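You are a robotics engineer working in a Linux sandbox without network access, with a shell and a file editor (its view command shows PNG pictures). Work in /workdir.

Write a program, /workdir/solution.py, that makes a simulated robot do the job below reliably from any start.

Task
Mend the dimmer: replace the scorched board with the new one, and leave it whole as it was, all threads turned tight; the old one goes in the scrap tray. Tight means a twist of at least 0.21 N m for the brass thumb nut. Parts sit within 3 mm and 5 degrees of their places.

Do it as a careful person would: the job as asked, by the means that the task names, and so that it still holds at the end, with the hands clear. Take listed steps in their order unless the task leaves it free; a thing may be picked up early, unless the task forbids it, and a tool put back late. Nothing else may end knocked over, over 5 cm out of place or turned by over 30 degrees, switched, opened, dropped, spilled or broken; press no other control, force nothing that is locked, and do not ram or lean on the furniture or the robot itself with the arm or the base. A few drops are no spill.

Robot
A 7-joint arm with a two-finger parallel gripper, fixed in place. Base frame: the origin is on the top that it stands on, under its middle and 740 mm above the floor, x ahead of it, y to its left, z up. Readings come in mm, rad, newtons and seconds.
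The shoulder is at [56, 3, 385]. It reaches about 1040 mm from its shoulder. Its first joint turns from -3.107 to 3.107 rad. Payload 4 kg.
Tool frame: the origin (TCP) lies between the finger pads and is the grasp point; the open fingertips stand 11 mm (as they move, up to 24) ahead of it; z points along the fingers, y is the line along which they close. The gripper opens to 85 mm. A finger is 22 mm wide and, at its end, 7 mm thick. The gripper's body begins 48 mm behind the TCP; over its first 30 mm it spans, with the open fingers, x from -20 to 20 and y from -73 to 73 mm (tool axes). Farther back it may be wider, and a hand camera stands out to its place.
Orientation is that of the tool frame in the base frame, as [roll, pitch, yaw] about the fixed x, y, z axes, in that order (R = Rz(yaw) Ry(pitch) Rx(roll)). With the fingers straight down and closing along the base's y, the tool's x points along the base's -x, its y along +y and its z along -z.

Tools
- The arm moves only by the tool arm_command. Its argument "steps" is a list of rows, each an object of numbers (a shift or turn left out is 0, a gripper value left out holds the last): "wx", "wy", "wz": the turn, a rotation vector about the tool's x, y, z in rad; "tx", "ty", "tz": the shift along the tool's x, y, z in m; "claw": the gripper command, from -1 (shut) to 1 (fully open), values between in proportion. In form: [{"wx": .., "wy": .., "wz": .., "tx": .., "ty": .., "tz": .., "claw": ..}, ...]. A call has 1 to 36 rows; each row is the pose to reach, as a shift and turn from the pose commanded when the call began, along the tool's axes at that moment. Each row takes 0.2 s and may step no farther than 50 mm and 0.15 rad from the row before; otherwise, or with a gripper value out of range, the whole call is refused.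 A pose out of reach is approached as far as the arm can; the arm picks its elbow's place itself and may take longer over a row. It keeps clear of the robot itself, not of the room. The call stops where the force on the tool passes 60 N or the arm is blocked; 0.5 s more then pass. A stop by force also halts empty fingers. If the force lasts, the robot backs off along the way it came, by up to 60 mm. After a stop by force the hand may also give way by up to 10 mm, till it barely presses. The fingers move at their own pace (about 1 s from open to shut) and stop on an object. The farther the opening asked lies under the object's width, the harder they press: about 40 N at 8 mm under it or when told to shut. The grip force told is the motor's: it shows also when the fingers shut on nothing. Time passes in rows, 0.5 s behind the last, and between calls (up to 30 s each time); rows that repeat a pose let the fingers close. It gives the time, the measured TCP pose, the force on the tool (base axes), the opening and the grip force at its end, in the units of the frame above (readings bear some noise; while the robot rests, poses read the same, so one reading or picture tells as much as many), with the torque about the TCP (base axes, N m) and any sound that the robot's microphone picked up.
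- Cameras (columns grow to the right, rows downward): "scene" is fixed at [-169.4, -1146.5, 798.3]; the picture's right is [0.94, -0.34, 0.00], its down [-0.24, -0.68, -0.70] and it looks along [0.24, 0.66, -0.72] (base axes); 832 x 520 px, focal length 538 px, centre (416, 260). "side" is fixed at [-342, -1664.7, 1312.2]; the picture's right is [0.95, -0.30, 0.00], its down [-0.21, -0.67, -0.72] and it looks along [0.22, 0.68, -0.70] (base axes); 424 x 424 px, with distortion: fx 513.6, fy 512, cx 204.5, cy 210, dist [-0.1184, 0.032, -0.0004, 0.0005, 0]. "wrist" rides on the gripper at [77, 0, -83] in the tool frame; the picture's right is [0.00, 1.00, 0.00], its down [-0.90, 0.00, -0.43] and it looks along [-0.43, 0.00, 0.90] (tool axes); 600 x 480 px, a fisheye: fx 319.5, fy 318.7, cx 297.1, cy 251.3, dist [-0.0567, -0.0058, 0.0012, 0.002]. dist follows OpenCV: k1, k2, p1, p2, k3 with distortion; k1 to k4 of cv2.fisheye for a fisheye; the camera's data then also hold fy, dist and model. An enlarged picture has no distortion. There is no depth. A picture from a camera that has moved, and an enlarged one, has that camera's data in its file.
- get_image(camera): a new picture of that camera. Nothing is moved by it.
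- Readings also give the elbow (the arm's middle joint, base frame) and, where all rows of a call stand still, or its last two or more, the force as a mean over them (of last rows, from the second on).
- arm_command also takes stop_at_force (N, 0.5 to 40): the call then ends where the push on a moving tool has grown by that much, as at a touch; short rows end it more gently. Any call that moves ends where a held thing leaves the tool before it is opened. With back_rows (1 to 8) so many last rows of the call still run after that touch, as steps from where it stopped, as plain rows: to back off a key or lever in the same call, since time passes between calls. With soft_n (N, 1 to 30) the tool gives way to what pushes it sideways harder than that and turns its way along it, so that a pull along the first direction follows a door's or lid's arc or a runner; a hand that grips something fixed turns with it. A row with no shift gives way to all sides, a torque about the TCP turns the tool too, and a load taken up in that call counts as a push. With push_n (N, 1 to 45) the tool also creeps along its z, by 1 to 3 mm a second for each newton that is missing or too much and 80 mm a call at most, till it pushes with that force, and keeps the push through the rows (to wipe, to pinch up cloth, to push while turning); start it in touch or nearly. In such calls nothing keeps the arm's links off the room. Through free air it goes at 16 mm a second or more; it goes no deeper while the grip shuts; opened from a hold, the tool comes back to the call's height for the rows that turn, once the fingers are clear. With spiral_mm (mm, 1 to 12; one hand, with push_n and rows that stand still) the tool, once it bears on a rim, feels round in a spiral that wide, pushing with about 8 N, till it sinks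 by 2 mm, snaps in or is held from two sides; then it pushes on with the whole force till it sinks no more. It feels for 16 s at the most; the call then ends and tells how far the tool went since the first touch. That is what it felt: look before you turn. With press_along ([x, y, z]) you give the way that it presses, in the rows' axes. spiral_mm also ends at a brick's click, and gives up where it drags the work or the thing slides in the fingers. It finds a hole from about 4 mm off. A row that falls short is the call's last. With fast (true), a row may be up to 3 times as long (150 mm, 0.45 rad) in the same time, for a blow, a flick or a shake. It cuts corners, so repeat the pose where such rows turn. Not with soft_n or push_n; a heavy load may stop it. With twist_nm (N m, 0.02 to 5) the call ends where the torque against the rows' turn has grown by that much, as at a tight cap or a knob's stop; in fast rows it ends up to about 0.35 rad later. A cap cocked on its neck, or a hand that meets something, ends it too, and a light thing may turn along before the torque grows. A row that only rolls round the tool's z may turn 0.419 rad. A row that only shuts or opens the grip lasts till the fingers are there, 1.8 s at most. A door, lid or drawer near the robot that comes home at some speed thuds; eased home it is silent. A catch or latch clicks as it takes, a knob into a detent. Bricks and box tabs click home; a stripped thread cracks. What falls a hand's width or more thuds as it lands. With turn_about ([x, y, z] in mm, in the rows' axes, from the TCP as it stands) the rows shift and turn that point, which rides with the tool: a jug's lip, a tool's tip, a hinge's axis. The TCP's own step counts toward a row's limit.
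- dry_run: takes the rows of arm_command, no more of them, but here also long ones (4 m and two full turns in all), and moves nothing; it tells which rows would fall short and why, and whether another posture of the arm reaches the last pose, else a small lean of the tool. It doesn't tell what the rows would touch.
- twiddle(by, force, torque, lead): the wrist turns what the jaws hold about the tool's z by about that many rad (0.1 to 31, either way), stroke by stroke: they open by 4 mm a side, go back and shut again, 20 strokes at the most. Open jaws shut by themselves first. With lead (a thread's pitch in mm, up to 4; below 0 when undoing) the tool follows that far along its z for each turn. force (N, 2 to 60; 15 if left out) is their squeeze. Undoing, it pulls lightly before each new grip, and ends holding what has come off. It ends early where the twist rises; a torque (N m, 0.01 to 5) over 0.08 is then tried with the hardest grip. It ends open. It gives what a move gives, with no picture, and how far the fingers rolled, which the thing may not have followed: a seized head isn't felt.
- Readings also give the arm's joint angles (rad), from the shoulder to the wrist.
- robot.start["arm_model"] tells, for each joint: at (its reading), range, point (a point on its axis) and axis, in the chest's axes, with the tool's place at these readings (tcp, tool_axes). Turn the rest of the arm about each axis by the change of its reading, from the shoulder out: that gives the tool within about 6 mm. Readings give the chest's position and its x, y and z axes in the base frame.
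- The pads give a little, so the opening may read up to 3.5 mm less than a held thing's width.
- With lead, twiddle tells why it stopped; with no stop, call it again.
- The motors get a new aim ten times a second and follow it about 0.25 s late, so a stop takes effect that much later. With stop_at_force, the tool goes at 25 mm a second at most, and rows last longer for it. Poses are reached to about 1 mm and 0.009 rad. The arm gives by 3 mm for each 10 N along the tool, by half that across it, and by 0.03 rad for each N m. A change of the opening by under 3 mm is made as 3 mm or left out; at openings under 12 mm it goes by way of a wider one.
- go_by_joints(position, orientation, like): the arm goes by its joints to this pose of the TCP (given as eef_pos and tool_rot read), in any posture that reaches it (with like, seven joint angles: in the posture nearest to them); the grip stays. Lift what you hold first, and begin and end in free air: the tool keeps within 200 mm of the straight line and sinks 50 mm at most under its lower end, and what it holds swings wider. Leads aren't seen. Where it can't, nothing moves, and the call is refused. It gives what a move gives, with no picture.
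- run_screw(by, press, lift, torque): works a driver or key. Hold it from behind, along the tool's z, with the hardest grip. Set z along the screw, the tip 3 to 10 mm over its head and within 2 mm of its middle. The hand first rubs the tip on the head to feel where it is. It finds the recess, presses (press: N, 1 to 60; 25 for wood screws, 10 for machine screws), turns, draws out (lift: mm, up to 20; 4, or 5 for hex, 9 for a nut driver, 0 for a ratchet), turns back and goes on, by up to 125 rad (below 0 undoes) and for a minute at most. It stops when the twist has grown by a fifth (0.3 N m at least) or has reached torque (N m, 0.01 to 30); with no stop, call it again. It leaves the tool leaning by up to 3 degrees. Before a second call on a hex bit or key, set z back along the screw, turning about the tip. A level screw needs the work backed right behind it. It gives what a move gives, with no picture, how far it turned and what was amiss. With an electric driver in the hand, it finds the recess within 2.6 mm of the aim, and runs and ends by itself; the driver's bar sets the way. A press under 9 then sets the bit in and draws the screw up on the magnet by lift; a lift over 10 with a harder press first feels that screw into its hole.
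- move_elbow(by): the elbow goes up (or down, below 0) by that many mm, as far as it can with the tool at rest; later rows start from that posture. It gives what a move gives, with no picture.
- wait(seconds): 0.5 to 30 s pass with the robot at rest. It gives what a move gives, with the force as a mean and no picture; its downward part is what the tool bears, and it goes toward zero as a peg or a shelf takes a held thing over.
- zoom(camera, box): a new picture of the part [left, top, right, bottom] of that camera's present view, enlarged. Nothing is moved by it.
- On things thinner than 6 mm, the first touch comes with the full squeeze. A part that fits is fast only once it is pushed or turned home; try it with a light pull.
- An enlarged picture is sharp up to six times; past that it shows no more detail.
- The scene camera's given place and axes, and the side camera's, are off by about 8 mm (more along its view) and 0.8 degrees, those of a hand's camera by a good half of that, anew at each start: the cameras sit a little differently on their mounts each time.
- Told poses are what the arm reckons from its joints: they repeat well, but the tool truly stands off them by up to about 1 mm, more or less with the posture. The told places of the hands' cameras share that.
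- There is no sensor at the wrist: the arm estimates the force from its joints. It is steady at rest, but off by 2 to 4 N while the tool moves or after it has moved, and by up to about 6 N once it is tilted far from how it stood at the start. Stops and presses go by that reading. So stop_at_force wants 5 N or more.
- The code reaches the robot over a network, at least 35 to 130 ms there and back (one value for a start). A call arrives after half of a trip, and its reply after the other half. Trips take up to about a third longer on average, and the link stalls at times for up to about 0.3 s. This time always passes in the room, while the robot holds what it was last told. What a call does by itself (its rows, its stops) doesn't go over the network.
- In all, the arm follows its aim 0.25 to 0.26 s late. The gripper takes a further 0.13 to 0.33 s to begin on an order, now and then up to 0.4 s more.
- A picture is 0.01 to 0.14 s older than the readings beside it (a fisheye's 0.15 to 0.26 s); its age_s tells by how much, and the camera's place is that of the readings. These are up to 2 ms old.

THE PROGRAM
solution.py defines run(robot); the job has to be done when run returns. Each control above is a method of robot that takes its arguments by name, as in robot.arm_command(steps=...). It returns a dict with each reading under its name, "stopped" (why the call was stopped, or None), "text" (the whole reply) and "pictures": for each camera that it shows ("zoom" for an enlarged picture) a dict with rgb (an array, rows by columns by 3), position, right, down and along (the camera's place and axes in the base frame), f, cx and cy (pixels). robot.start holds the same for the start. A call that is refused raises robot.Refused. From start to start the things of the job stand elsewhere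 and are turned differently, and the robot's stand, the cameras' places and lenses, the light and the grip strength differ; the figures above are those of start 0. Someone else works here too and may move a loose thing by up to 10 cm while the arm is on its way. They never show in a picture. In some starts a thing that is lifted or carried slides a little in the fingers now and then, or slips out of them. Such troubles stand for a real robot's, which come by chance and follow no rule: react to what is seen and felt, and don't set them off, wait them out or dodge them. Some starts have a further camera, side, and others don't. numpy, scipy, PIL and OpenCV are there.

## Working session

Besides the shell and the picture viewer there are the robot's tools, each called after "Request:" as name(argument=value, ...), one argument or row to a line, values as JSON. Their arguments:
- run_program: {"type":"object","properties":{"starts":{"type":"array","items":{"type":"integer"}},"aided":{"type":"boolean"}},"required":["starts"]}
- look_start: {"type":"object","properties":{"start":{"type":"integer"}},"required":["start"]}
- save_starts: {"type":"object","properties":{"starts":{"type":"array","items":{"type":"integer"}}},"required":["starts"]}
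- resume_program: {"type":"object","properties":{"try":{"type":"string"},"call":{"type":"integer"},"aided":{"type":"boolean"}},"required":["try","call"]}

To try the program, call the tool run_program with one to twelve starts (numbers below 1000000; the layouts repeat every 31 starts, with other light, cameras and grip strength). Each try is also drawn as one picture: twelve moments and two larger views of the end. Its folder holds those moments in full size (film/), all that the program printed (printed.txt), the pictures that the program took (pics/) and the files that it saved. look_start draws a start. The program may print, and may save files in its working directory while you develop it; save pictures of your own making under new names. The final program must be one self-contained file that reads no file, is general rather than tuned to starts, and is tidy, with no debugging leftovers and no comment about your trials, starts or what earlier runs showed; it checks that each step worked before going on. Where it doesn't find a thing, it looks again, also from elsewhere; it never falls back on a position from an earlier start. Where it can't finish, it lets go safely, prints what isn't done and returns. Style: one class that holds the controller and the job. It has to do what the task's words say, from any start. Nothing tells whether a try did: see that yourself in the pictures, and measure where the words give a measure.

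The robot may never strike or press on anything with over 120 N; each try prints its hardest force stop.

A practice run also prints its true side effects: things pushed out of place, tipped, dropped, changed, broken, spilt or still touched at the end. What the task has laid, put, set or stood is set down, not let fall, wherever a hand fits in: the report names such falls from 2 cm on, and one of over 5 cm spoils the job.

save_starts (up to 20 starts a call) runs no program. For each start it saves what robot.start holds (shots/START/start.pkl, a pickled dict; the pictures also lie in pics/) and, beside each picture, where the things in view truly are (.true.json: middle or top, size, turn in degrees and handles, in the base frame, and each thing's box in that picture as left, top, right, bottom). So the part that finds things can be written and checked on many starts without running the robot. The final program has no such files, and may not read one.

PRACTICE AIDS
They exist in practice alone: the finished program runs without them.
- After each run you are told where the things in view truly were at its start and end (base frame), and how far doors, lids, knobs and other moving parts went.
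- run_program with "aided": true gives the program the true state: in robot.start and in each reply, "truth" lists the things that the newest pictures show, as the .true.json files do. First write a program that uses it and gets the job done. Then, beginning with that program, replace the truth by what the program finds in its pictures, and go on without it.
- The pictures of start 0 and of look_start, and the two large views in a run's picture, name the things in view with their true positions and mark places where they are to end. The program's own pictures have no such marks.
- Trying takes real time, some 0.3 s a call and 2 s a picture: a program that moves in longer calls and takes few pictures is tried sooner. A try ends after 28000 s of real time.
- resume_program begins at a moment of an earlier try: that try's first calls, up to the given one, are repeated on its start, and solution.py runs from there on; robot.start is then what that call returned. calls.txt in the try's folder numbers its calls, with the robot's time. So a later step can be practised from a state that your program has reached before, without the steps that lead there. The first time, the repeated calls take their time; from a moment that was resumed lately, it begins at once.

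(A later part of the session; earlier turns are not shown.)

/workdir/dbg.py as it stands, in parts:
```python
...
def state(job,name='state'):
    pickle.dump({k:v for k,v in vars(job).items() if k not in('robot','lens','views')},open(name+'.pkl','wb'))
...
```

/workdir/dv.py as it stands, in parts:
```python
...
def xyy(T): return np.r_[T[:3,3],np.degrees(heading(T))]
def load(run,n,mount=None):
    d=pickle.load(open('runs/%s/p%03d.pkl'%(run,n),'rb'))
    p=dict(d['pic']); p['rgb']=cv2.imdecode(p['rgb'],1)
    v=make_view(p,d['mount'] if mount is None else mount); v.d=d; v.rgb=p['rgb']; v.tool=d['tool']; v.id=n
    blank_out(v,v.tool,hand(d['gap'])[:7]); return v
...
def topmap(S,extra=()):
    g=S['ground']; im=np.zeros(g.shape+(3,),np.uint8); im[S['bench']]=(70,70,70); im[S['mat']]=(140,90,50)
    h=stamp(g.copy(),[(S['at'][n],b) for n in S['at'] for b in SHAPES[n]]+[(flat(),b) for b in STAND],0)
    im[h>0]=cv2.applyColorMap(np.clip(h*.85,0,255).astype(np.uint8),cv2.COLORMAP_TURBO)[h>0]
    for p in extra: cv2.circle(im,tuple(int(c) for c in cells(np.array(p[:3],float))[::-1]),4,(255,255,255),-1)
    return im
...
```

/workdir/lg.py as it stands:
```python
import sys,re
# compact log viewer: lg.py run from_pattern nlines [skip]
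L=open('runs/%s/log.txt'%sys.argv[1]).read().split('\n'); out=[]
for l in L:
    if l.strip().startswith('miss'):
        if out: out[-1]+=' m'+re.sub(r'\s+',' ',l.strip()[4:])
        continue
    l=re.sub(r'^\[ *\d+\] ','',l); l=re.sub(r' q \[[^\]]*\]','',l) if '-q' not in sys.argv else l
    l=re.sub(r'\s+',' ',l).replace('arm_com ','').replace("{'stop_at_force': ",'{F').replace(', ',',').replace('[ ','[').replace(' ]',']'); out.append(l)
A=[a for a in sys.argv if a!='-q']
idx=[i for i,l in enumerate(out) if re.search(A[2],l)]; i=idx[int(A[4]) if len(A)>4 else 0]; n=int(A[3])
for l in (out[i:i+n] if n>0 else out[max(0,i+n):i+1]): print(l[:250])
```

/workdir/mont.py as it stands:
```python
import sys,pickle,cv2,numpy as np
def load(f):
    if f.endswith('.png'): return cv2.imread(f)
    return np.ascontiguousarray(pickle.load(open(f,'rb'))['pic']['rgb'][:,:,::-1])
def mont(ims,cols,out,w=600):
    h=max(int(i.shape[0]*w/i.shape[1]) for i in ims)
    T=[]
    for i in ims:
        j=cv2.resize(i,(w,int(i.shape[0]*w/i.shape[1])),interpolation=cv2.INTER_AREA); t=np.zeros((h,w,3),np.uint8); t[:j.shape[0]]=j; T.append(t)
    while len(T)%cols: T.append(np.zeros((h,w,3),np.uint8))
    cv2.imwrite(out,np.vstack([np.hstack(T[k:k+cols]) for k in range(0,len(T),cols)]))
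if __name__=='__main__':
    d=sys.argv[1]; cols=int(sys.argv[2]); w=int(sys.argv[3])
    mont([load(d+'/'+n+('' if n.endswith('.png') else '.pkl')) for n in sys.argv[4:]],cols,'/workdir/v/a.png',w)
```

```bash
cd /workdir; python lg.py 023_start4 'take_off cover' 34 0 -q | cut -c1-260
```

```text
take_off cover
locate cover
 #157 13 t 330.3 [420.5,46.9,286.5] F [-0.9,0.1,0.4] gap 49.7 0.1 q [0.07 0.28 -0.07 1.95 0.03 0.91 -0.67]  m [-0.4 0.4 0.3 -3.1 1.8 3.3]
 search [34] 25 140 score 0.83 [396.83 60.04 -0. -29.29] was [396.83 60.04 -0. -29.29] 0.2s
 fit p035 cover q 0.98 n 178 [397.08 59.97 24. -29.32] change [0.25 0.06 -0. -0. -0. -0.03]
pick cover
 #161 1 t 333.3 [420.3,47.2,286.5] F [-1.0,0.2,0.4] gap 38.4 0.1 q [0.07 0.28 -0.07 1.95 0.03 0.91 -0.67]  m [-0.6 0.7 0.3 -4.1 0. 3.3]
 #162 5 t 334.9 [397.1,60.3,178.7] F [-0.2,1.7,1.6] gap 38.4 0.1 q [0.13 0.47 -0.06 2.16 0.06 0.52 -0.75]  m [-0.8 0.3 -0.4 -4.4 3.6 3.8]
 fit p036 cover q 0.99 n 128 [396.93 60.25 24. -29.33] change [-0.27 0.17 -0. -0. 0. -0.01]
 #165 1 t 337.0 [397.3,60.8,152.2] F [-2.1,-0.4,1.6] gap 38.4 0.0 q [0.14 0.53 -0.05 2.18 0.07 0.43 -0.75]  m [-0.5 0.6 0.1 -4.9 2.7 3.9]
 #166 1 t 337.7 [397.5,60.6,152.4] F [-0.2,1.5,0.9] gap 38.4 0.0 q [0.14 0.53 -0.05 2.18 0.07 0.43 -0.76]  m [-0.3 0.4 0.3 -3.1 1.8 -4.1]
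 #167 1 t 338.5 [397.6,60.7,152.6] F [-0.1,1.4,0.8] gap 38.4 0.0 q [0.14 0.53 -0.05 2.18 0.07 0.43 -0.76]  m [-0.2 0.5 0.5 -4.1 0. -4.1]
 #168 1 t 339.2 [398.3,59.9,151.4] F [-0.8,0.9,0.9] gap 38.4 0.0 q [0.13 0.53 -0.06 2.19 0.07 0.42 -0.74]  m [ 0.5 -0.3 -0.7 4.9 -2.7 3.9]
 #169 6 {F10} t 341.0 [398.1,59.9,124.0] F [-3.8,-0.2,-0.5] gap 38.4 0.0 q [0.14 0.61 -0.04 2.2 0.07 0.33 -0.74]  m [ 0.3 -0.3 -0.1 4.9 -2.7 3.9]
 #170 1 t 341.7 [398.2,60.0,124.3] F [-3.7,-0.1,-0.4] gap 38.4 0.0 q [0.14 0.61 -0.04 2.2 0.07 0.33 -0.74]  m [ 0.4 -0.2 0.2 4.4 -3.6 3.9]
 #171 1 t 342.5 [397.6,60.6,124.3] F [-2.5,0.2,0.4] gap 38.4 0.1 q [0.15 0.61 -0.03 2.2 0.07 0.34 -0.76]  m [-0.2 0.4 0.2 -4.1 0. -5.1]
 #172 1 t 343.2 [397.5,60.5,124.2] F [-2.6,0.1,0.4] gap 38.4 0.0 q [0.15 0.61 -0.03 2.2 0.07 0.34 -0.76]  m [-0.3 0.3 0.1 -4.1 0. -5.1]
 #173 1 t 344.0 [398.4,60.2,124.3] F [-1.6,0.9,1.0] gap 38.4 0.0 q [0.15 0.61 -0.04 2.2 0.07 0.34 -0.75]  m [ 0.6 -0. 0.2 -4.1 0. 3.9]
 #174 1 t 345.5 [398.0,60.3,124.2] F [-2.6,-0.7,0.8] gap 17.9 32.2 q [0.14 0.61 -0.04 2.2 0.07 0.33 -0.75]  m [-0.1 0.1 0. 4.2 -3.5 4. ]
 fit p037 cover HELD q 0.96 n 120 [397.57 60.99 23.66 -29.19] change [0. 0.12 -0.42 -0.02 0.12 -0.18]
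 fit p037 cover HELD q 0.96 n 120 [397.57 60.99 23.66 -29.19] change [0. 0.12 -0.42 -0.02 0.12 -0.18]
 #177 5 {F25} t 348.4 [397.4,60.0,146.9] F [-2.0,1.2,-4.1] gap 17.9 33.2 q [0.11 0.55 -0.08 2.19 0.1 0.41 -0.78]  m [-0.7 -0.2 -0.3 5.2 -1.7 4. ]
 fit p038 cover HELD q 0.94 n 120 [396.44 60.51 46.06 -29.17] change [-0.01 -0.01 -0.39 -0.2 0.1 -0.21]
 fit p038 cover HELD q 0.94 n 120 [396.44 60.51 46.06 -29.17] change [-0.01 -0.01 -0.39 -0.21 0.1 -0.21]
 #180 2 t 350.8 [397.5,59.9,228.3] F [-1.5,0.9,-2.3] gap 17.9 32.9 q [0.08 0.35 -0.11 2.1 0.06 0.69 -0.74]  m [-0.6 -0.3 -0.5 6.2 -0. 2. ]
set_down bench
 #181 12 t 354.2 [567.4,207.6,155.4] F [-1.9,1.0,-2.0] gap 17.9 33.1 q [0.23 0.85 -0.27 1.45 0.26 0.87 -0.23]  m [-0.7 0.7 0.2 5.9 -3.6 2.5]
 fit p039 cover HELD q 0.95 n 120 [566.53 207.37 54.51 20.03] change [-0.04 -0.06 -0.4 -0.16 0.1 -0.18]
 fit p039 cover HELD q 0.95 n 120 [566.53 207.37 54.51 20.03] change [-0.04 -0.06 -0.4 -0.17 0.1 -0.18]
 #184 11 {F9} t 358.0 [568.0,207.2,123.2] F [-1.2,-1.1,-5.0] gap 17.9 32.7 q [0.24 0.9 -0.25 1.48 0.27 0.79 -0.23] ["stopped in row 10: the force on the tool changed by as much as was asked; the commanded pose now lies on the row's line,as far along 
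!! set_down raised something is in the way of the cover
!! take_off raised something is in the way of the cover
back_off
 #185 9 {F25} t 360.4 [567.6,207.1,163.9] F [-2.1,0.2,-3.0] gap 17.9 32.8 q [0.23 0.84 -0.27 1.44 0.24 0.9 -0.21]  m [-0.4 -0.1 0.7 -4.5 12.2 -0. ]
```

View /workdir/runs/023_start4/film.png

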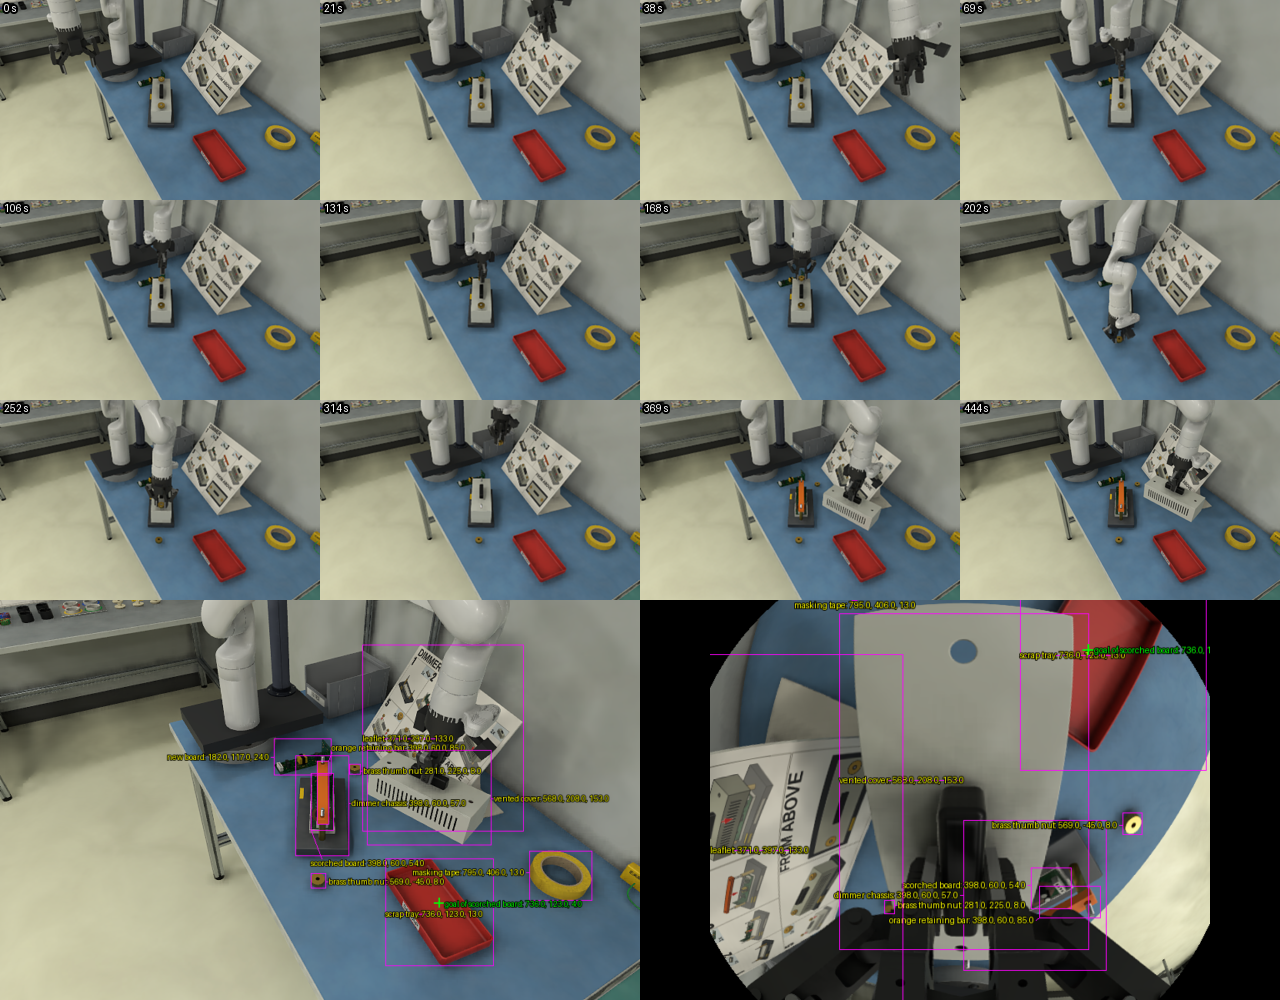

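```bash
cd /workdir; grep -n "F9\|'stop_at_force': 9" runs/023_start4/log.txt | cut -c1-230 | head -16; echo; grep -h "stopped in row" runs/023_*/log.txt runs/018_*/log.txt | grep -v "'stop_at_force': 5}" | sed 's/q \[[^]]*\]//' | cut -c1-200 | head -60
```

```text
135:[ 242]   #98 arm_com 11 {'stop_at_force': 9} t 201.7 [568.2, -44.9, 31.1] F [-1.3, 0.2, -0.5] gap 30.0 32.6 q [ 0.26  1.07  0.58  1.64 -0.84  0.7   0.76] 
223:[ 362]   #148 arm_com 11 {'stop_at_force': 9} t 320.0 [280.0, 224.7, 30.7] F [-1.4, 0.9, 0.3] gap 29.6 32.7 q [ 0.8   0.87  0.01  2.29  0.36 -0.03 -1.16] 
281:[ 403]   #184 arm_com 11 {'stop_at_force': 9} t 358.0 [568.0, 207.2, 123.2] F [-1.2, -1.1, -5.0] gap 17.9 32.7 q [ 0.24  0.9  -0.25  1.48  0.27  0.79 -0.23] ["stopped in row 10: the force on the tool changed by as much as was 
294:[ 412]   #189 arm_com 11 {'stop_at_force': 9} t 365.4 [568.6, 207.1, 124.5] F [-2.0, 1.4, -0.4] gap 17.9 32.4 q [ 0.24  0.91 -0.25  1.44  0.25  0.84 -0.23] ["stopped in row 9: the force on the tool changed by as much as was as
307:[ 422]   #194 arm_com 11 {'stop_at_force': 9} t 373.1 [568.3, 206.2, 124.4] F [-1.3, -0.1, -2.3] gap 17.9 32.9 q [ 0.23  0.9  -0.25  1.45  0.24  0.83 -0.2 ] ["stopped in row 9: the force on the tool changed by as much as was a
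320:[ 431]   #199 arm_com 11 {'stop_at_force': 9} t 380.5 [568.9, 207.2, 124.0] F [-1.6, 0.7, -0.3] gap 17.9 32.7 q [ 0.25  0.91 -0.24  1.44  0.24  0.84 -0.21] ["stopped in row 10: the force on the tool changed by as much as was a
333:[ 441]   #204 arm_com 11 {'stop_at_force': 9} t 388.0 [568.4, 206.5, 124.2] F [-1.9, -0.3, -3.4] gap 17.9 32.6 q [ 0.23  0.91 -0.25  1.43  0.22  0.85 -0.19] ["stopped in row 10: the force on the tool changed by as much as was 
346:[ 449]   #209 arm_com 11 {'stop_at_force': 9} t 395.4 [569.1, 206.3, 124.9] F [0.0, -0.2, -2.1] gap 17.9 33.2 q [ 0.24  0.92 -0.24  1.4   0.21  0.9  -0.18] ["stopped in row 9: the force on the tool changed by as much as was as
358:[ 458]   #214 arm_com 11 {'stop_at_force': 9} t 402.5 [569.1, 207.0, 124.7] F [-0.6, -0.1, -1.6] gap 17.9 32.9 q [ 0.24  0.92 -0.24  1.4   0.21  0.89 -0.18] ["stopped in row 9: the force on the tool changed by as much as was a
369:[ 467]   #219 arm_com 11 {'stop_at_force': 9} t 410.1 [569.2, 207.8, 124.1] F [0.1, 1.3, 0.0] gap 17.9 32.2 q [ 0.26  0.93 -0.22  1.39  0.21  0.9  -0.19] ["stopped in row 10: the force on the tool changed by as much as was ask
380:[ 475]   #224 arm_com 11 {'stop_at_force': 9} t 417.3 [570.0, 206.2, 124.5] F [-2.1, -0.1, -1.5] gap 17.9 33.0 q [ 0.25  0.93 -0.23  1.39  0.2   0.9  -0.16] ["stopped in row 9: the force on the tool changed by as much as was a
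391:[ 485]   #229 arm_com 11 {'stop_at_force': 9} t 424.7 [569.4, 207.1, 124.5] F [0.4, 1.5, -0.1] gap 17.9 33.1 q [ 0.26  0.93 -0.22  1.37  0.19  0.93 -0.16] ["stopped in row 9: the force on the tool changed by as much as was ask
402:[ 492]   #234 arm_com 11 {'stop_at_force': 9} t 432.1 [569.4, 207.2, 124.1] F [-1.3, 1.2, -1.3] gap 17.9 32.9 q [ 0.26  0.93 -0.21  1.37  0.19  0.93 -0.17] ["stopped in row 10: the force on the tool changed by as much as was a
413:[ 501]   #239 arm_com 11 {'stop_at_force': 9} t 439.4 [569.9, 207.5, 124.5] F [-2.0, 1.3, -3.1] gap 17.9 32.8 q [ 0.26  0.94 -0.21  1.36  0.18  0.93 -0.15] ["stopped in row 9: the force on the tool changed by as much as was as

[ 680]   #349 arm_com 3 {'push_n': 6, 'spiral_mm': 3, 'press_along': [0.010999778168008305, -0.001592556561956831, 0.9999382324143083]} t 655.7 [406.5, -478.4, 131.5] F [-0.7, 0.0, 2.8] gap 24.0 36.5 
[ 687]   #351 arm_com 3 {'push_n': 6, 'spiral_mm': 3, 'press_along': [0.09087445682575976, 0.006565327981057693, 0.9958407149565256]} t 661.9 [404.1, -477.3, 124.8] F [0.3, 1.3, 2.3] gap 24.0 36.5  ['
[ 703]   #353 arm_com 3 {'push_n': 6, 'spiral_mm': 3, 'press_along': [0.1494381324735987, 0.008496062802124456, 0.9887345758491839]} t 678.6 [410.2, -474.3, 106.7] F [1.6, 0.8, 3.5] gap 24.0 36.9  ['t
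[ 745]   #372 arm_com 3 {'push_n': 6, 'spiral_mm': 3, 'press_along': [0.001999998666667494, 0.003592638676016488, 0.9999915464406068]} t 718.3 [406.7, -482.0, 105.7] F [1.1, 1.3, 1.6] gap 24.0 36.3  [
[ 800]   #407 arm_com 3 {'push_n': 6, 'spiral_mm': 3, 'press_along': [0.020998456534033486, 0.0035918537120057936, 0.9997730559532494]} t 768.8 [407.0, -482.4, 124.2] F [2.4, 2.4, 1.1] gap 18.0 36.9  
[ 962]   #495 arm_com 6 {'twist_nm': 0.27} t 952.5 [484.3, -533.9, 121.4] F [1.1, 1.0, 2.5] gap 28.8 37.2  ['stopped in row 3: the torque grew by the amount asked; the commanded pose is now the measur
[1126]   #592 arm_com 6 {'twist_nm': 0.27} t 1145.9 [327.5, -429.7, 121.3] F [-0.1, 3.1, 1.0] gap 29.2 36.6  ['stopped in row 3: the torque grew by the amount asked; the commanded pose is now the meas
[ 573]   #286 arm_com 9  t 512.2 [544.0, 524.6, 177.0] F [0.7, 1.0, -1.9] gap 0.0 21.3  ['stopped in row 4: the held thing left the tool; the commanded pose is now the measured one']
[ 659]   #360 arm_com 3 {'push_n': 6, 'spiral_mm': 3, 'press_along': [-0.015999317342071318, -0.006591761998179516, 0.9998502740502436]} t 600.8 [337.3, 527.0, 133.4] F [-0.1, 0.2, 1.7] gap 24.0 40.2 
[ 667]   #362 arm_com 3 {'push_n': 6, 'spiral_mm': 3, 'press_along': [-0.06994284733753256, -0.0035838474725019068, 0.9975445624851113]} t 609.8 [336.9, 524.6, 127.5] F [0.7, 0.2, 1.2] gap 24.0 40.1  
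[ 689]   #368 arm_com 7  t 634.0 [421.8, 474.9, 134.2] F [-0.5, -3.9, -14.8] gap 24.0 39.3  ['stops so far: 1', 'stopped in row 7: the arm was blocked; the commanded pose is now the measured one']
[ 691]   #369 arm_com 4  t 635.5 [428.0, 476.5, 137.8] F [2.6, 7.0, -9.1] gap 24.0 39.9  ['stops so far: 2', 'stopped in row 4: the arm was blocked; the commanded pose is now the measured one']
[ 693]   #370 arm_com 5  t 637.5 [431.5, 477.2, 142.7] F [1.3, 3.4, -16.8] gap 24.0 40.4  ['stops so far: 3', 'stopped in row 5: the arm was blocked; the commanded pose is now the measured one']
[ 693] !! locate raised the arm was stopped on its way (stopped in row 5: the arm was blocked; the commanded pose is now the measured one)
[ 693] !! set_down raised the arm was stopped on its way (stopped in row 5: the arm was blocked; the commanded pose is now the measured one)
[ 693] !! put_on raised the arm was stopped on its way (stopped in row 5: the arm was blocked; the commanded pose is now the measured one)
[ 696]   #371 arm_com 9 {'stop_at_force': 25} t 640.4 [424.2, 467.6, 145.6] F [3.3, 5.4, -18.1] gap 24.0 39.6  ['stops so far: 4', 'stopped in row 9: the arm was blocked; the commanded pose is now the
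[ 698]   #372 arm_com 5  t 642.5 [435.9, 486.7, 147.3] F [1.0, 2.1, -17.6] gap 24.0 39.7  ['stops so far: 5', 'stopped in row 5: the arm was blocked; the commanded pose is now the measured one']
[ 700]   #373 arm_com 4  t 644.3 [434.2, 480.8, 148.7] F [1.9, 2.6, -14.6] gap 24.0 40.1  ['stops so far: 6', 'stopped in row 4: the arm was blocked; the commanded pose is now the measured one']
[ 702]   #374 arm_com 4  t 646.2 [434.7, 479.2, 150.8] F [1.2, 2.1, -13.3] gap 24.0 39.9  ['stops so far: 7', 'stopped in row 4: the arm was blocked; the commanded pose is now the measured one']
[ 702] !! locate raised the arm was stopped on its way (stopped in row 4: the arm was blocked; the commanded pose is now the measured one)
[ 702] !! set_down raised the arm was stopped on its way (stopped in row 4: the arm was blocked; the commanded pose is now the measured one)
[ 702] !! put_on raised the arm was stopped on its way (stopped in row 4: the arm was blocked; the commanded pose is now the measured one)
[ 707]   #376 arm_com 4  t 649.9 [459.5, 517.0, 269.1] F [1.2, 0.7, -0.1] gap 0.0 32.3  ['stops so far: 7', 'stopped in row 4: the held thing left the tool; the commanded pose is now the measured one'
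[ 640]   #348 arm_com 3 {'push_n': 6, 'spiral_mm': 3, 'press_along': [0.006999942833473351, 0.0005926390351464594, 0.9999753244852105]} t 578.2 [396.2, 178.0, 108.3] F [0.6, 1.7, 0.5] gap 23.9 44.2  [
[ 687]   #388 arm_com 3 {'push_n': 6, 'spiral_mm': 3, 'press_along': [-0.00399998933334198, -0.001592640175281002, 0.9999907317483525]} t 629.8 [394.8, 177.9, 124.0] F [1.5, 3.0, -2.8] gap 17.9 44.6  
[ 351]   #137 arm_com 6 {'stop_at_force': 7} t 320.9 [575.6, 182.6, 128.6] F [-0.8, 2.9, -0.3] gap 29.5 35.8  ["stopped in row 3: the force on the tool changed by as much as was asked; the commanded p
[ 829]   #471 arm_com 6 {'twist_nm': 0.27} t 800.3 [388.3, 194.1, 121.5] F [0.5, -1.5, 0.3] gap 28.8 35.3  ['stopped in row 3: the torque grew by the amount asked; the commanded pose is now the measur
[ 986]   #561 arm_com 6 {'twist_nm': 0.27} t 982.1 [576.1, 182.0, 121.3] F [0.6, -0.1, 0.9] gap 28.8 34.8  ['stopped in row 3: the torque grew by the amount asked; the commanded pose is now the measur
[ 554]   #299 arm_com 3 {'push_n': 6, 'spiral_mm': 3, 'press_along': [-0.0019999986666667906, 0.00159264973118158, 0.9999967317307425]} t 527.6 [447.2, 469.0, 61.3] F [0.6, -0.5, 1.0] gap 24.0 41.8  [
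[ 585]   #315 arm_com 3 {'push_n': 6, 'spiral_mm': 3, 'press_along': [-0.0709403632001066, -0.0015886403208608263, 0.9974792935650182]} t 554.8 [446.6, 467.3, 68.2] F [3.4, 1.3, -0.4] gap 24.0 42.0  [
[ 714]   #423 arm_com 20  t 685.5 [207.3, 334.8, 246.5] F [1.4, -0.6, 2.4] gap 0.0 30.2  ['stopped in row 4: the held thing left the tool; the commanded pose is now the measured one']
[ 762]   #454 arm_com 3 {'push_n': 6, 'spiral_mm': 3, 'press_along': [-0.006999942833473325, -0.0035925578418420185, 0.9999690466851867]} t 731.5 [449.3, 468.2, 132.3] F [2.8, 0.6, -4.0] gap 18.0 42.1
[ 974]   #548 arm_com 6 {'twist_nm': 0.27} t 958.0 [528.0, 521.0, 122.4] F [0.5, 1.9, -0.3] gap 28.8 41.9  ['stopped in row 2: the torque grew by the amount asked; the commanded pose is now the measur
[1126]   #640 arm_com 6 {'twist_nm': 0.27} t 1140.2 [370.5, 418.2, 121.3] F [0.3, -1.1, 0.5] gap 28.8 41.4  ['stopped in row 3: the torque grew by the amount asked; the commanded pose is now the measu
[ 867]   #466 arm_com 3 {'push_n': 6, 'spiral_mm': 3, 'press_along': [-0.00399998933334182, 0.0035926171201780175, 0.9999855464893282]} t 846.6 [383.6, -16.3, 123.4] F [-2.3, -1.7, 1.3] gap 17.9 34.1 
[1098]   #580 arm_com 15 {'twist_nm': 0.27} t 1106.2 [291.0, 1.1, 123.6] F [-2.0, -1.1, 1.4] gap 29.2 33.1  ['stopped in row 4: the torque grew by the amount asked; the commanded pose is now the measu
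[1255]   #666 arm_com 6 {'twist_nm': 0.27} t 1279.1 [475.7, -31.4, 121.2] F [-0.8, -2.2, 1.2] gap 29.2 33.7  ['stopped in row 3: the torque grew by the amount asked; the commanded pose is now the meas
[ 403]   #184 arm_com 11 {'stop_at_force': 9} t 358.0 [568.0, 207.2, 123.2] F [-1.2, -1.1, -5.0] gap 17.9 32.7  ["stopped in row 10: the force on the tool changed by as much as was asked; the commande
[ 412]   #189 arm_com 11 {'stop_at_force': 9} t 365.4 [568.6, 207.1, 124.5] F [-2.0, 1.4, -0.4] gap 17.9 32.4  ["stopped in row 9: the force on the tool changed by as much as was asked; the commanded 
[ 422]   #194 arm_com 11 {'stop_at_force': 9} t 373.1 [568.3, 206.2, 124.4] F [-1.3, -0.1, -2.3] gap 17.9 32.9  ["stopped in row 9: the force on the tool changed by as much as was asked; the commanded
[ 431]   #199 arm_com 11 {'stop_at_force': 9} t 380.5 [568.9, 207.2, 124.0] F [-1.6, 0.7, -0.3] gap 17.9 32.7  ["stopped in row 10: the force on the tool changed by as much as was asked; the commanded
[ 441]   #204 arm_com 11 {'stop_at_force': 9} t 388.0 [568.4, 206.5, 124.2] F [-1.9, -0.3, -3.4] gap 17.9 32.6  ["stopped in row 10: the force on the tool changed by as much as was asked; the commande
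[ 449]   #209 arm_com 11 {'stop_at_force': 9} t 395.4 [569.1, 206.3, 124.9] F [0.0, -0.2, -2.1] gap 17.9 33.2  ["stopped in row 9: the force on the tool changed by as much as was asked; the commanded 
[ 458]   #214 arm_com 11 {'stop_at_force': 9} t 402.5 [569.1, 207.0, 124.7] F [-0.6, -0.1, -1.6] gap 17.9 32.9  ["stopped in row 9: the force on the tool changed by as much as was asked; the commanded
[ 467]   #219 arm_com 11 {'stop_at_force': 9} t 410.1 [569.2, 207.8, 124.1] F [0.1, 1.3, 0.0] gap 17.9 32.2  ["stopped in row 10: the force on the tool changed by as much as was asked; the commanded p
[ 475]   #224 arm_com 11 {'stop_at_force': 9} t 417.3 [570.0, 206.2, 124.5] F [-2.1, -0.1, -1.5] gap 17.9 33.0  ["stopped in row 9: the force on the tool changed by as much as was asked; the commanded
[ 485]   #229 arm_com 11 {'stop_at_force': 9} t 424.7 [569.4, 207.1, 124.5] F [0.4, 1.5, -0.1] gap 17.9 33.1  ["stopped in row 9: the force on the tool changed by as much as was asked; the commanded p
[ 492]   #234 arm_com 11 {'stop_at_force': 9} t 432.1 [569.4, 207.2, 124.1] F [-1.3, 1.2, -1.3] gap 17.9 32.9  ["stopped in row 10: the force on the tool changed by as much as was asked; the commanded
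[ 501]   #239 arm_com 11 {'stop_at_force': 9} t 439.4 [569.9, 207.5, 124.5] F [-2.0, 1.3, -3.1] gap 17.9 32.8  ["stopped in row 9: the force on the tool changed by as much as was asked; the commanded 
[ 668]   #366 arm_com 3 {'push_n': 6, 'spiral_mm': 3, 'press_along': [-0.0029999955000020594, 0.0005926508881603868, 0.9999953243850316]} t 622.3 [448.9, 76.7, 106.4] F [0.8, -1.4, -0.3] gap 23.9 41.5
[ 895]   #492 arm_com 6 {'twist_nm': 0.27} t 855.9 [393.4, 153.5, 121.2] F [-0.1, 0.4, 1.8] gap 28.8 41.8  ['stopped in row 2: the torque grew by the amount asked; the commanded pose is now the measur
[1042]   #572 arm_com 6 {'twist_nm': 0.27} t 1021.8 [503.5, 1.9, 122.3] F [-0.1, -1.3, 1.1] gap 29.2 41.8  ['stopped in row 3: the torque grew by the amount asked; the commanded pose is now the measur
[ 816]   #469 arm_com 6 {'twist_nm': 0.27} t 775.1 [396.5, 141.5, 121.2] F [-0.6, 1.5, 0.4] gap 29.6 40.7  ['stopped in row 3: the torque grew by the amount asked; the commanded pose is now the measur
[ 967]   #556 arm_com 6 {'twist_nm': 0.27} t 944.1 [529.5, 10.6, 121.5] F [-1.5, 1.5, 0.5] gap 29.6 41.2  ['stopped in row 3: the torque grew by the amount asked; the commanded pose is now the measure
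[   5]   #2 arm_com 18  t 1.6 [93.7, 449.8, 363.2] F [-0.3, -0.5, 0.8] gap 85.2 0.2  ['stops so far: 1', "stopped in row 1: the arm was blocked (arm near the robot's body); the commanded pose is now t
[   6]   #3 arm_com 18  t 2.5 [93.7, 449.7, 363.9] F [0.0, -3.0, -0.1] gap 85.2 0.0  ['stops so far: 2', "stopped in row 2: the arm was blocked (arm near the robot's body); the commanded pose is now t
[   7]   #4 arm_com 18  t 3.4 [93.7, 449.5, 364.1] F [1.1, -1.1, 0.6] gap 85.2 0.1  ['stops so far: 3', "stopped in row 2: the arm was blocked (arm near the robot's body); the commanded pose is now th
[   7] !! survey raised the arm was stopped on its way (stopped in row 2: the arm was blocked (arm near the robot's body); the commanded pose is now the measured one)
[   8]   #5 arm_com 8 {'stop_at_force': 25} t 4.8 [93.8, 449.5, 377.0] F [0.1, -0.3, -0.4] gap 85.2 0.0  ['stops so far: 4', "stopped in row 4: the arm was blocked (arm near the robot's body); the com
```

```bash
cd /workdir; grep -n "search" runs/023_start4/log.txt | head -4 | cut -c1-200; python - <<'E'
from dv import *
S=pickle.load(open('runs/023_start4/state.pkl','rb'))
print(xyy(S['at']['tray']))
t=json.load(open('shots/4/pics/000_scene.true.json'))['things']
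for x in t: print(x['name'],x.get('centre',x.get('top')),x.get('yaw'),x.get('size'))
im=topmap(S,[(568,208,0)])
cv2.imwrite('v/a.png',cv2.resize(im[480:1000,400:850],None,fx=2,fy=2,interpolation=0))
E
```

```text
26:[  60]  search [1, 2, 3, 4, 5, 6, 7, 8, 9, 10] 31 650 score 0.52 [399.13  55.52   0.   -30.  ] was [424.13 175.52   0.     0.  ] 6.1s
27:[  61]  search [1, 2, 3, 4, 5, 6, 7, 8, 9, 10] 6 650 score 0.73 [734.13 115.52   0.    -3.  ] was [424.13 175.52   0.     0.  ] 1.1s
28:[  64]  search [1, 2, 3, 4, 5, 6, 7, 8, 9, 10] 8 650 score 0.45 [ 184.13  110.52    0.   -100.  ] was [424.13 175.52   0.     0.  ] 3.5s
33:[  77]  search [11] 31 140 score 0.65 [396.13  55.52   0.   -30.  ] was [399.13  55.52   0.   -30.  ] 2.5s
[734.13 115.52   0.    -3.  ]
dimmer chassis [398.0, 60.0, 57.0] -29.0 [250.0, 116.0, 113.0]
new board [182.0, 117.0, 24.0] -93.0 [150.0, 50.0, 49.0]
vented cover [398.0, 60.0, 72.0] -29.0 [230.0, 86.0, 95.0]
brass thumb nut [316.0, 106.0, 103.0] -29.0 [30.0, 30.0, 16.0]
brass thumb nut [480.0, 14.0, 103.0] -29.0 [30.0, 30.0, 16.0]
scrap [735.0, 123.0, 4.0] -6.0 [204.0, 104.0]
```

View /workdir/v/a.png

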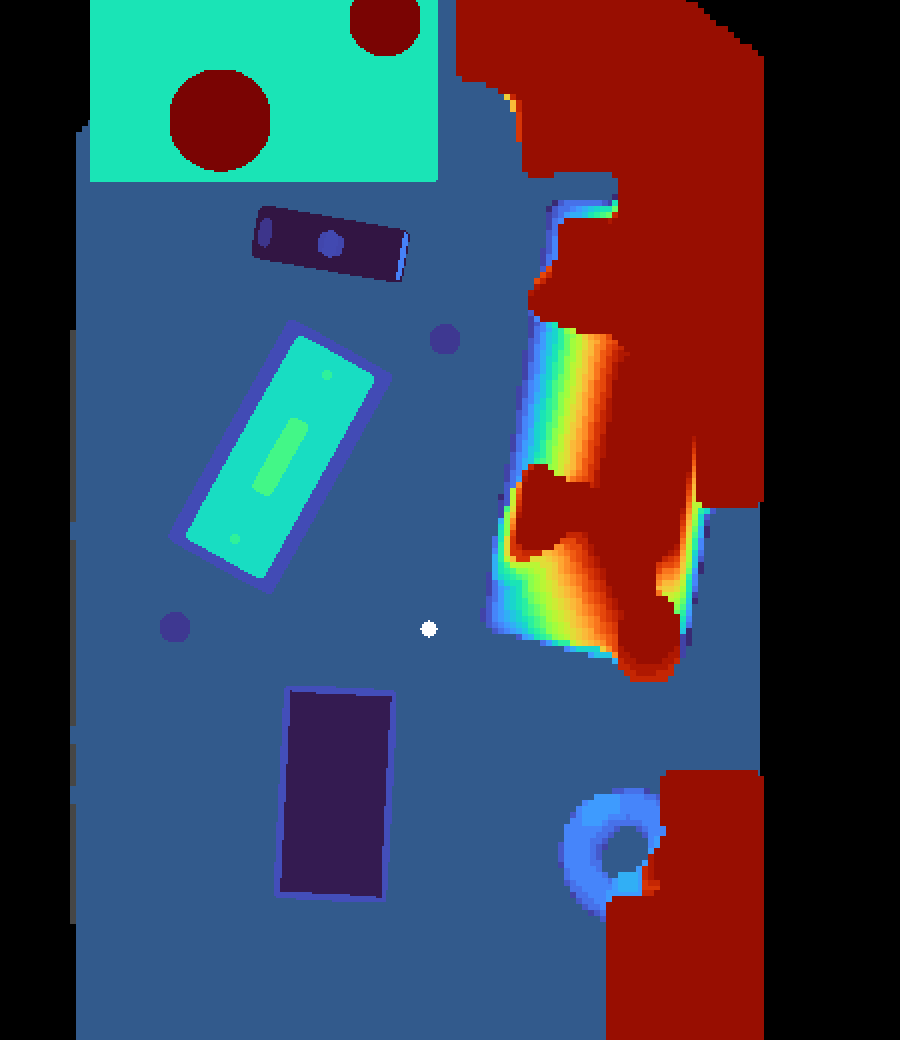

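```bash
cd /workdir; python lg.py 023_start8 'survey' 16 0 -q | cut -c1-330; echo; python lg.py 023_start10 'survey' 22 0 -q | cut -c1-330; python - <<'E'
import pickle,numpy as np,json
np.set_printoptions(suppress=True,precision=2,linewidth=200)
for s in range(31):
    d=pickle.load(open(f'shots/{s}/start.pkl','rb')); t=json.load(open(f'shots/{s}/pics/000_scene.true.json'))['things']
    b=lambda n:[ '%.2f/%d'%(np.arctan2(x.get('centre',x.get('top'))[1],x.get('centre',x.get('top'))[0]-60),np.hypot(x.get('centre',x.get('top'))[1],x.get('centre',x.get('top'))[0]-60)) for x in t if x['name']==n]
    print(s,np.array(d['eef_pos']).round(),np.array(d['joint angles']),*b('dimmer chassis'),*b('new board'),*b('scrap'))
print(d['arm_model'])
E
```

```text
survey
 #2 18 t 1.6 [93.7,449.8,363.2] F [-0.3,-0.5,0.8] gap 85.2 0.2 q [1.44 0.38 -0.08 1.53 0.03 1.24 1.62] ['stops so far: 1',"stopped in row 1: the arm was blocked (arm near the robot's body); the commanded pose is now the measured one"] m [ -89.5 218.4
 #3 18 t 2.5 [93.7,449.7,363.9] F [0.0,-3.0,-0.1] gap 85.2 0.0 q [1.44 0.38 -0.08 1.53 0.03 1.24 1.62] ['stops so far: 2',"stopped in row 2: the arm was blocked (arm near the robot's body); the commanded pose is now the measured one"] m [ -89.5 218.3
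 #4 18 t 3.4 [93.7,449.5,364.1] F [1.1,-1.1,0.6] gap 85.2 0.1 q [1.43 0.38 -0.09 1.53 0.03 1.24 1.62] ['stops so far: 3',"stopped in row 2: the arm was blocked (arm near the robot's body); the commanded pose is now the measured one"] m [ -89.5 218.1 
!! survey raised the arm was stopped on its way (stopped in row 2: the arm was blocked (arm near the robot's body); the commanded pose is now the measured one)
back_off
 #5 8 {F25} t 4.8 [93.8,449.5,377.0] F [0.1,-0.3,-0.4] gap 85.2 0.0 q [1.43 0.37 -0.09 1.5 0.04 1.28 1.62] ['stops so far: 4',"stopped in row 4: the arm was blocked (arm near the robot's body); the commanded pose is now the measured one"] m [ 0.1 -0.
survey
 #7 18 t 6.3 [93.8,449.5,377.1] F [0.2,-0.2,-0.4] gap 85.2 0.0 q [1.43 0.37 -0.09 1.5 0.03 1.28 1.62] ['stops so far: 5',"stopped in row 2: the arm was blocked (arm near the robot's body); the commanded pose is now the measured one"] m [ -89.4 218.1 
 #8 18 t 7.2 [93.8,449.5,377.1] F [0.2,-0.1,-0.5] gap 85.2 0.0 q [1.43 0.37 -0.09 1.5 0.03 1.28 1.62] ['stops so far: 6',"stopped in row 2: the arm was blocked (arm near the robot's body); the commanded pose is now the measured one"] m [ -89.4 218.1 
 #9 18 t 8.2 [93.8,449.5,377.1] F [0.6,-0.6,0.4] gap 85.2 0.1 q [1.43 0.37 -0.09 1.5 0.04 1.28 1.62] ['stops so far: 7',"stopped in row 2: the arm was blocked (arm near the robot's body); the commanded pose is now the measured one"] m [ -89.4 218.1 -
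!! survey raised the arm was stopped on its way (stopped in row 2: the arm was blocked (arm near the robot's body); the commanded pose is now the measured one)
back_off
 #10 8 {F25} t 9.2 [93.9,449.6,379.5] F [0.4,-1.4,-0.2] gap 85.2 0.0 q [1.43 0.37 -0.1 1.49 0.04 1.28 1.62] ['stops so far: 8',"stopped in row 2: the arm was blocked (arm near the robot's body); the commanded pose is now the measured one"] m [ 0.1 0.
survey
 #12 18 t 10.6 [93.8,449.6,379.7] F [0.2,-1.4,-0.1] gap 85.2 0.0 q [1.43 0.37 -0.09 1.49 0.04 1.28 1.62] ['stops so far: 9',"stopped in row 2: the arm was blocked (arm near the robot's body); the commanded pose is now the measured one"] m [ -89.4 218

survey
 #2 20 t 5.7 [217.7,208.9,377.2] F [0.6,0.2,-0.3] gap 85.3 0.0 q [0.83 -0.07 -0.08 2.02 -0.01 1.19 0.02]  m [-0.1 -1.1 -0.4 2.6 0.1 -2. ]
 #3 1 t 6.5 [218.0,209.2,377.2] F [0.6,0.2,-0.3] gap 85.3 0.1 q [0.83 -0.07 -0.08 2.02 -0.01 1.19 0.02]  m [ 0.2 -0.8 -0.4 2.6 0.1 1. ]
 #6 7 t 10.1 [81.9,261.3,377.1] F [-0.5,1.0,-1.7] gap 85.3 0.1 q [1.08 -0.07 -0.38 2.01 -0.02 1.19 0.04]  m [-0.4 -0.5 -0.4 -0.3 -3.6 1.1]
 #9 7 t 16.1 [-24.5,248.0,377.6] F [-1.2,-0.1,-0.3] gap 85.3 0.1 q [2.67 -0.12 0.7 2.05 0.09 1.19 -0.11] ["out of reach,approached as far as the arm can: row 5 (row 5: the arm would meet the robot's body; short by 10.0 mm and 0.035 rad)"] m [ 35.6 13
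 #10 4 t 17.2 [-23.8,248.3,377.6] F [-1.1,0.2,-0.2] gap 85.3 0.0 q [2.67 -0.12 0.7 2.05 0.09 1.19 -0.11] ["out of reach,approached as far as the arm can: row 2 (row 2: the arm would meet the robot's body; short by 19.0 mm and 0.07 rad)"] m [ 36.3 14.
 #11 4 t 18.3 [-23.8,248.3,377.6] F [-1.0,0.3,-0.2] gap 85.3 0.1 q [2.67 -0.12 0.7 2.05 0.09 1.19 -0.11] ["out of reach,approached as far as the arm can: row 2 (row 2: the arm would meet the robot's body; short by 19.0 mm and 0.07 rad)"] m [ 36.3 14.
!! survey raised the arm was stopped on its way (it fell short)
back_off
 #12 9 {F25} t 20.8 [-23.7,248.5,417.7] F [-0.8,0.2,-0.8] gap 85.3 0.1 q [2.57 -0.15 0.58 1.94 0.09 1.32 -0.12]  m [ 0.1 0.2 0.1 -0. -0. 0. ]
survey
 #14 6 t 23.3 [83.2,261.3,377.5] F [-3.2,0.2,0.5] gap 85.3 0.0 q [2.38 -0.13 0.81 2.04 0.1 1.2 -0.13]  m [ 0.9 -0.5 0. -2.1 -1.4 -5.9]
 #17 7 t 26.8 [217.9,209.0,378.1] F [-1.1,-0.2,-0.9] gap 85.3 0.1 q [2.14 -0.21 1.04 2.04 0.19 1.21 -0.25]  m [ 0. -0.8 0.6 -3. 4.3 -3. ]
 #20 16 t 33.5 [332.7,461.5,351.5] F [-1.6,0.7,0.4] gap 85.3 0.0 q [1.39 0.32 0.46 1.78 -0.27 0.63 0.24]  m [ 0.5 -0.3 -0.7 -6. -0.2 -6.3]
 #23 7 t 37.4 [166.0,524.7,350.7] F [-0.6,-0.6,-0.3] gap 85.3 0.2 q [1.41 0.31 0.04 1.78 -0.02 0.61 0.02]  m [-0. -1. -1.6 -7.1 -0. -1.8]
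 #26 7 t 41.0 [-12.1,531.2,350.1] F [0.2,0.0,-0.5] gap 85.3 0.1 q [1.36 0.35 -0.46 1.77 0.3 0.63 -0.27]  m [-0.2 -0.4 -2.2 -1.9 -0.8 -2.7]
 #29 17 t 46.9 [-52.3,282.5,377.2] F [-1.7,0.7,-0.5] gap 85.3 0.1 q [0.36 0.23 -1.78 2. 0.28 1.08 -0.3] ["out of reach,approached as far as the arm can: row 12 (row 12: the arm would meet the robot's body; short by 3.0 mm and 0.017 rad)"] m [ 7.7 48.
 #30 4 t 48.0 [-52.3,282.8,377.3] F [-1.6,0.6,-0.5] gap 85.3 0.1 q [0.36 0.23 -1.78 2. 0.28 1.08 -0.3] ["out of reach,approached as far as the arm can: row 2 (row 2: the arm would meet the robot's body; short by 26.0 mm and 0.087 rad)"] m [ 7.7 48.7 
 #31 4 t 49.1 [-52.3,282.8,378.3] F [-1.1,0.2,-0.8] gap 85.3 0.1 q [0.36 0.23 -1.78 2. 0.28 1.09 -0.3] ["out of reach,approached as far as the arm can: row 2 (row 2: the arm would meet the robot's body; short by 26.0 mm and 0.087 rad)"] m [ 7.7 48.7 
!! survey raised the arm was stopped on its way (it fell short)
back_off
 #32 9 {F25} t 51.5 [-52.4,283.0,417.9] F [-0.4,1.1,0.2] gap 85.3 0.1 q [0.26 0.25 -1.93 1.89 0.28 1.23 -0.31]  m [-0.1 0.2 -0.4 1.5 1.7 0.1]
0 [-236. -388.  362.] [-2.18  0.46  0.07  1.4  -0.03  1.28 -0.89] -1.62/326 -0.98/317 -1.44/781
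1 [  38. -435.  312.] [-1.58  0.39  0.07  1.69 -0.03  1.07 -1.49] -0.95/592 -1.34/479 -1.73/282
2 [522. 151. 322.] [-0.18  0.63 -0.84  1.47  0.48  1.25  2.42] 0.88/609 0.59/591 0.51/301
3 [ 493. -254.  349.] [-0.21  0.53  0.53  1.39 -0.27  1.29 -2.38] -0.05/323 0.84/215 -0.06/607
4 [ 395. -256.  328.] [-0.44  0.35  0.3   1.71 -0.11  1.1  -2.37] 0.18/343 0.76/169 0.18/686
5 [ 454. -287.  373.] [-0.33  0.47  0.48  1.39 -0.21  1.33 -2.33] 0.20/396 0.33/215 0.18/657
6 [ 520. -158.  301.] [ 0.12  0.58  0.74  1.55 -0.41  1.18 -2.45] 0.19/411 0.40/164 0.15/715
7 [  34. -458.  361.] [-1.58  0.39  0.07  1.51 -0.03  1.24 -1.49] -1.46/659 -1.72/683 -1.44/251
8 [ 94. 450. 363.] [ 1.44  0.38 -0.08  1.53  0.03  1.24  1.62] 1.10/580 0.81/499 1.30/307
9 [522. 149. 296.] [-0.16  0.65 -0.79  1.52  0.48  1.18  2.43] 0.25/448 0.87/312 0.18/759
10 [361. 305. 320.] [ 0.72  0.37 -0.09  1.7   0.04  1.08  2.32] 0.87/470 1.34/273 0.91/770
11 [396. 309. 372.] [ 0.64  0.39 -0.14  1.49  0.06  1.27  2.35] 1.09/598 0.83/716 1.21/326
12 [197. 448. 361.] [ 1.23  0.42 -0.07  1.48  0.03  1.25  1.85] 0.49/380 0.79/171 0.18/673
13 [308. 370. 316.] [ 0.9   0.41 -0.11  1.64  0.05  1.09  2.12] 0.42/462 1.09/277 0.18/730
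14 [ 471. -271.  330.] [-0.35  0.51  0.38  1.46 -0.2   1.21 -2.39] 0.02/459 0.79/187 0.08/715
15 [422. 114. 281.] [-0.32  0.46 -0.86  1.89  0.41  0.98  2.42] 0.42/512 -0.00/456 0.28/796
16 [540. -66. 341.] [ 0.39  0.56  0.87  1.48 -0.44  1.3  -2.62] 0.19/468 0.21/263 0.12/756
17 [461. 305. 277.] [ 0.51  0.59 -0.22  1.49  0.14  1.07  2.38] -0.01/370 0.41/315 0.11/764
18 [409. 374. 322.] [ 0.88  0.55  0.1   1.4  -0.05  1.2   2.37] 0.20/383 0.85/221 0.26/666
19 [364. 402. 308.] [ 0.84  0.55 -0.14  1.45  0.08  1.15  2.15] 0.21/460 0.65/241 0.14/764
20 [378. 345. 372.] [ 0.74  0.42 -0.13  1.44  0.05  1.28  2.27] 0.12/382 0.48/172 0.19/723
21 [544.  -6. 328.] [ 0.72  0.85  1.46  1.52 -0.85  1.52 -2.4 ] 0.16/449 0.48/240 0.03/719
22 [467. 229. 308.] [ 0.17  0.52 -0.52  1.57  0.28  1.12  2.39] 0.30/363 1.03/152 0.20/659
23 [413. 342. 304.] [ 0.67  0.53 -0.15  1.5   0.08  1.12  2.3 ] 0.12/353 -0.58/132 -0.05/694
24 [264. 336. 291.] [ 0.93  0.34 -0.12  1.85  0.05  0.95  2.07] 0.38/459 0.89/196 0.31/734
25 [  -1. -517.  300.] [-1.57  0.59  0.2   1.4  -0.12  1.17 -1.35] -1.62/585 -1.89/670 -1.77/300
26 [511.  -1. 346.] [-0.72  0.76 -1.34  1.54  0.75  1.43  2.48] 0.21/407 0.73/234 0.17/697
27 [ 444. -312.  362.] [-0.51  0.48  0.28  1.38 -0.13  1.29 -2.35] 0.02/583 0.11/301 0.25/727
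28 [336. 307. 353.] [ 0.74  0.3  -0.13  1.67  0.04  1.16  2.27] 1.61/614 1.30/559 1.07/320
29 [ 248. -465.  323.] [-1.16  0.52  0.04  1.43 -0.02  1.19 -1.93] -0.98/578 -1.21/662 -1.45/282
30 [ 539. -214.  272.] [-0.1   0.66  0.56  1.44 -0.37  1.14 -2.42] 0.02/392 0.11/184 0.06/661
{'at': [-0.09617, 0.6634, 0.56287, 1.44217, -0.36966, 1.14232, -2.42479], 'range': [[-3.05433, 3.05433], [-2.19911, 2.19911], [-3.05433, 3.05433], [0.03491, 2.53073], [-3.05433, 3.05433], [-2.04204, 2.04204], [-3.05433, 3.05433]], 'point': [[60.0, 0.0, -128.3], [59.5, -5.4, 0.0], [187.8, -24.1, 165.8], [319.9, -31.5, 329.5], [466.0, -151.0, 240.8], [538.8, -214.2, 196.8], [538.9, -214.0, 29.3]], 'axis': [[0.0, 0.0, 1.0], [0.096, 0.9954, 0.0], [-0.6129, 0.0591, -0.788], [0.4998, 0.8014, -0.3286], [-0.6856, 0.5978, 0.4154], [0.6572, 0.7537, 0.0], [-0.0001, 0.0001, 1.0]], 'slides': [False, False, False, False, False, False, False], 'tcp': [538.9, -214.1, -112.7], 'tool_axes': [[-1.0, 0.0004, -0.0001], [0.0004, 1.0, -0.0001], [0.0001, -0.0001, -1.0]]}
```

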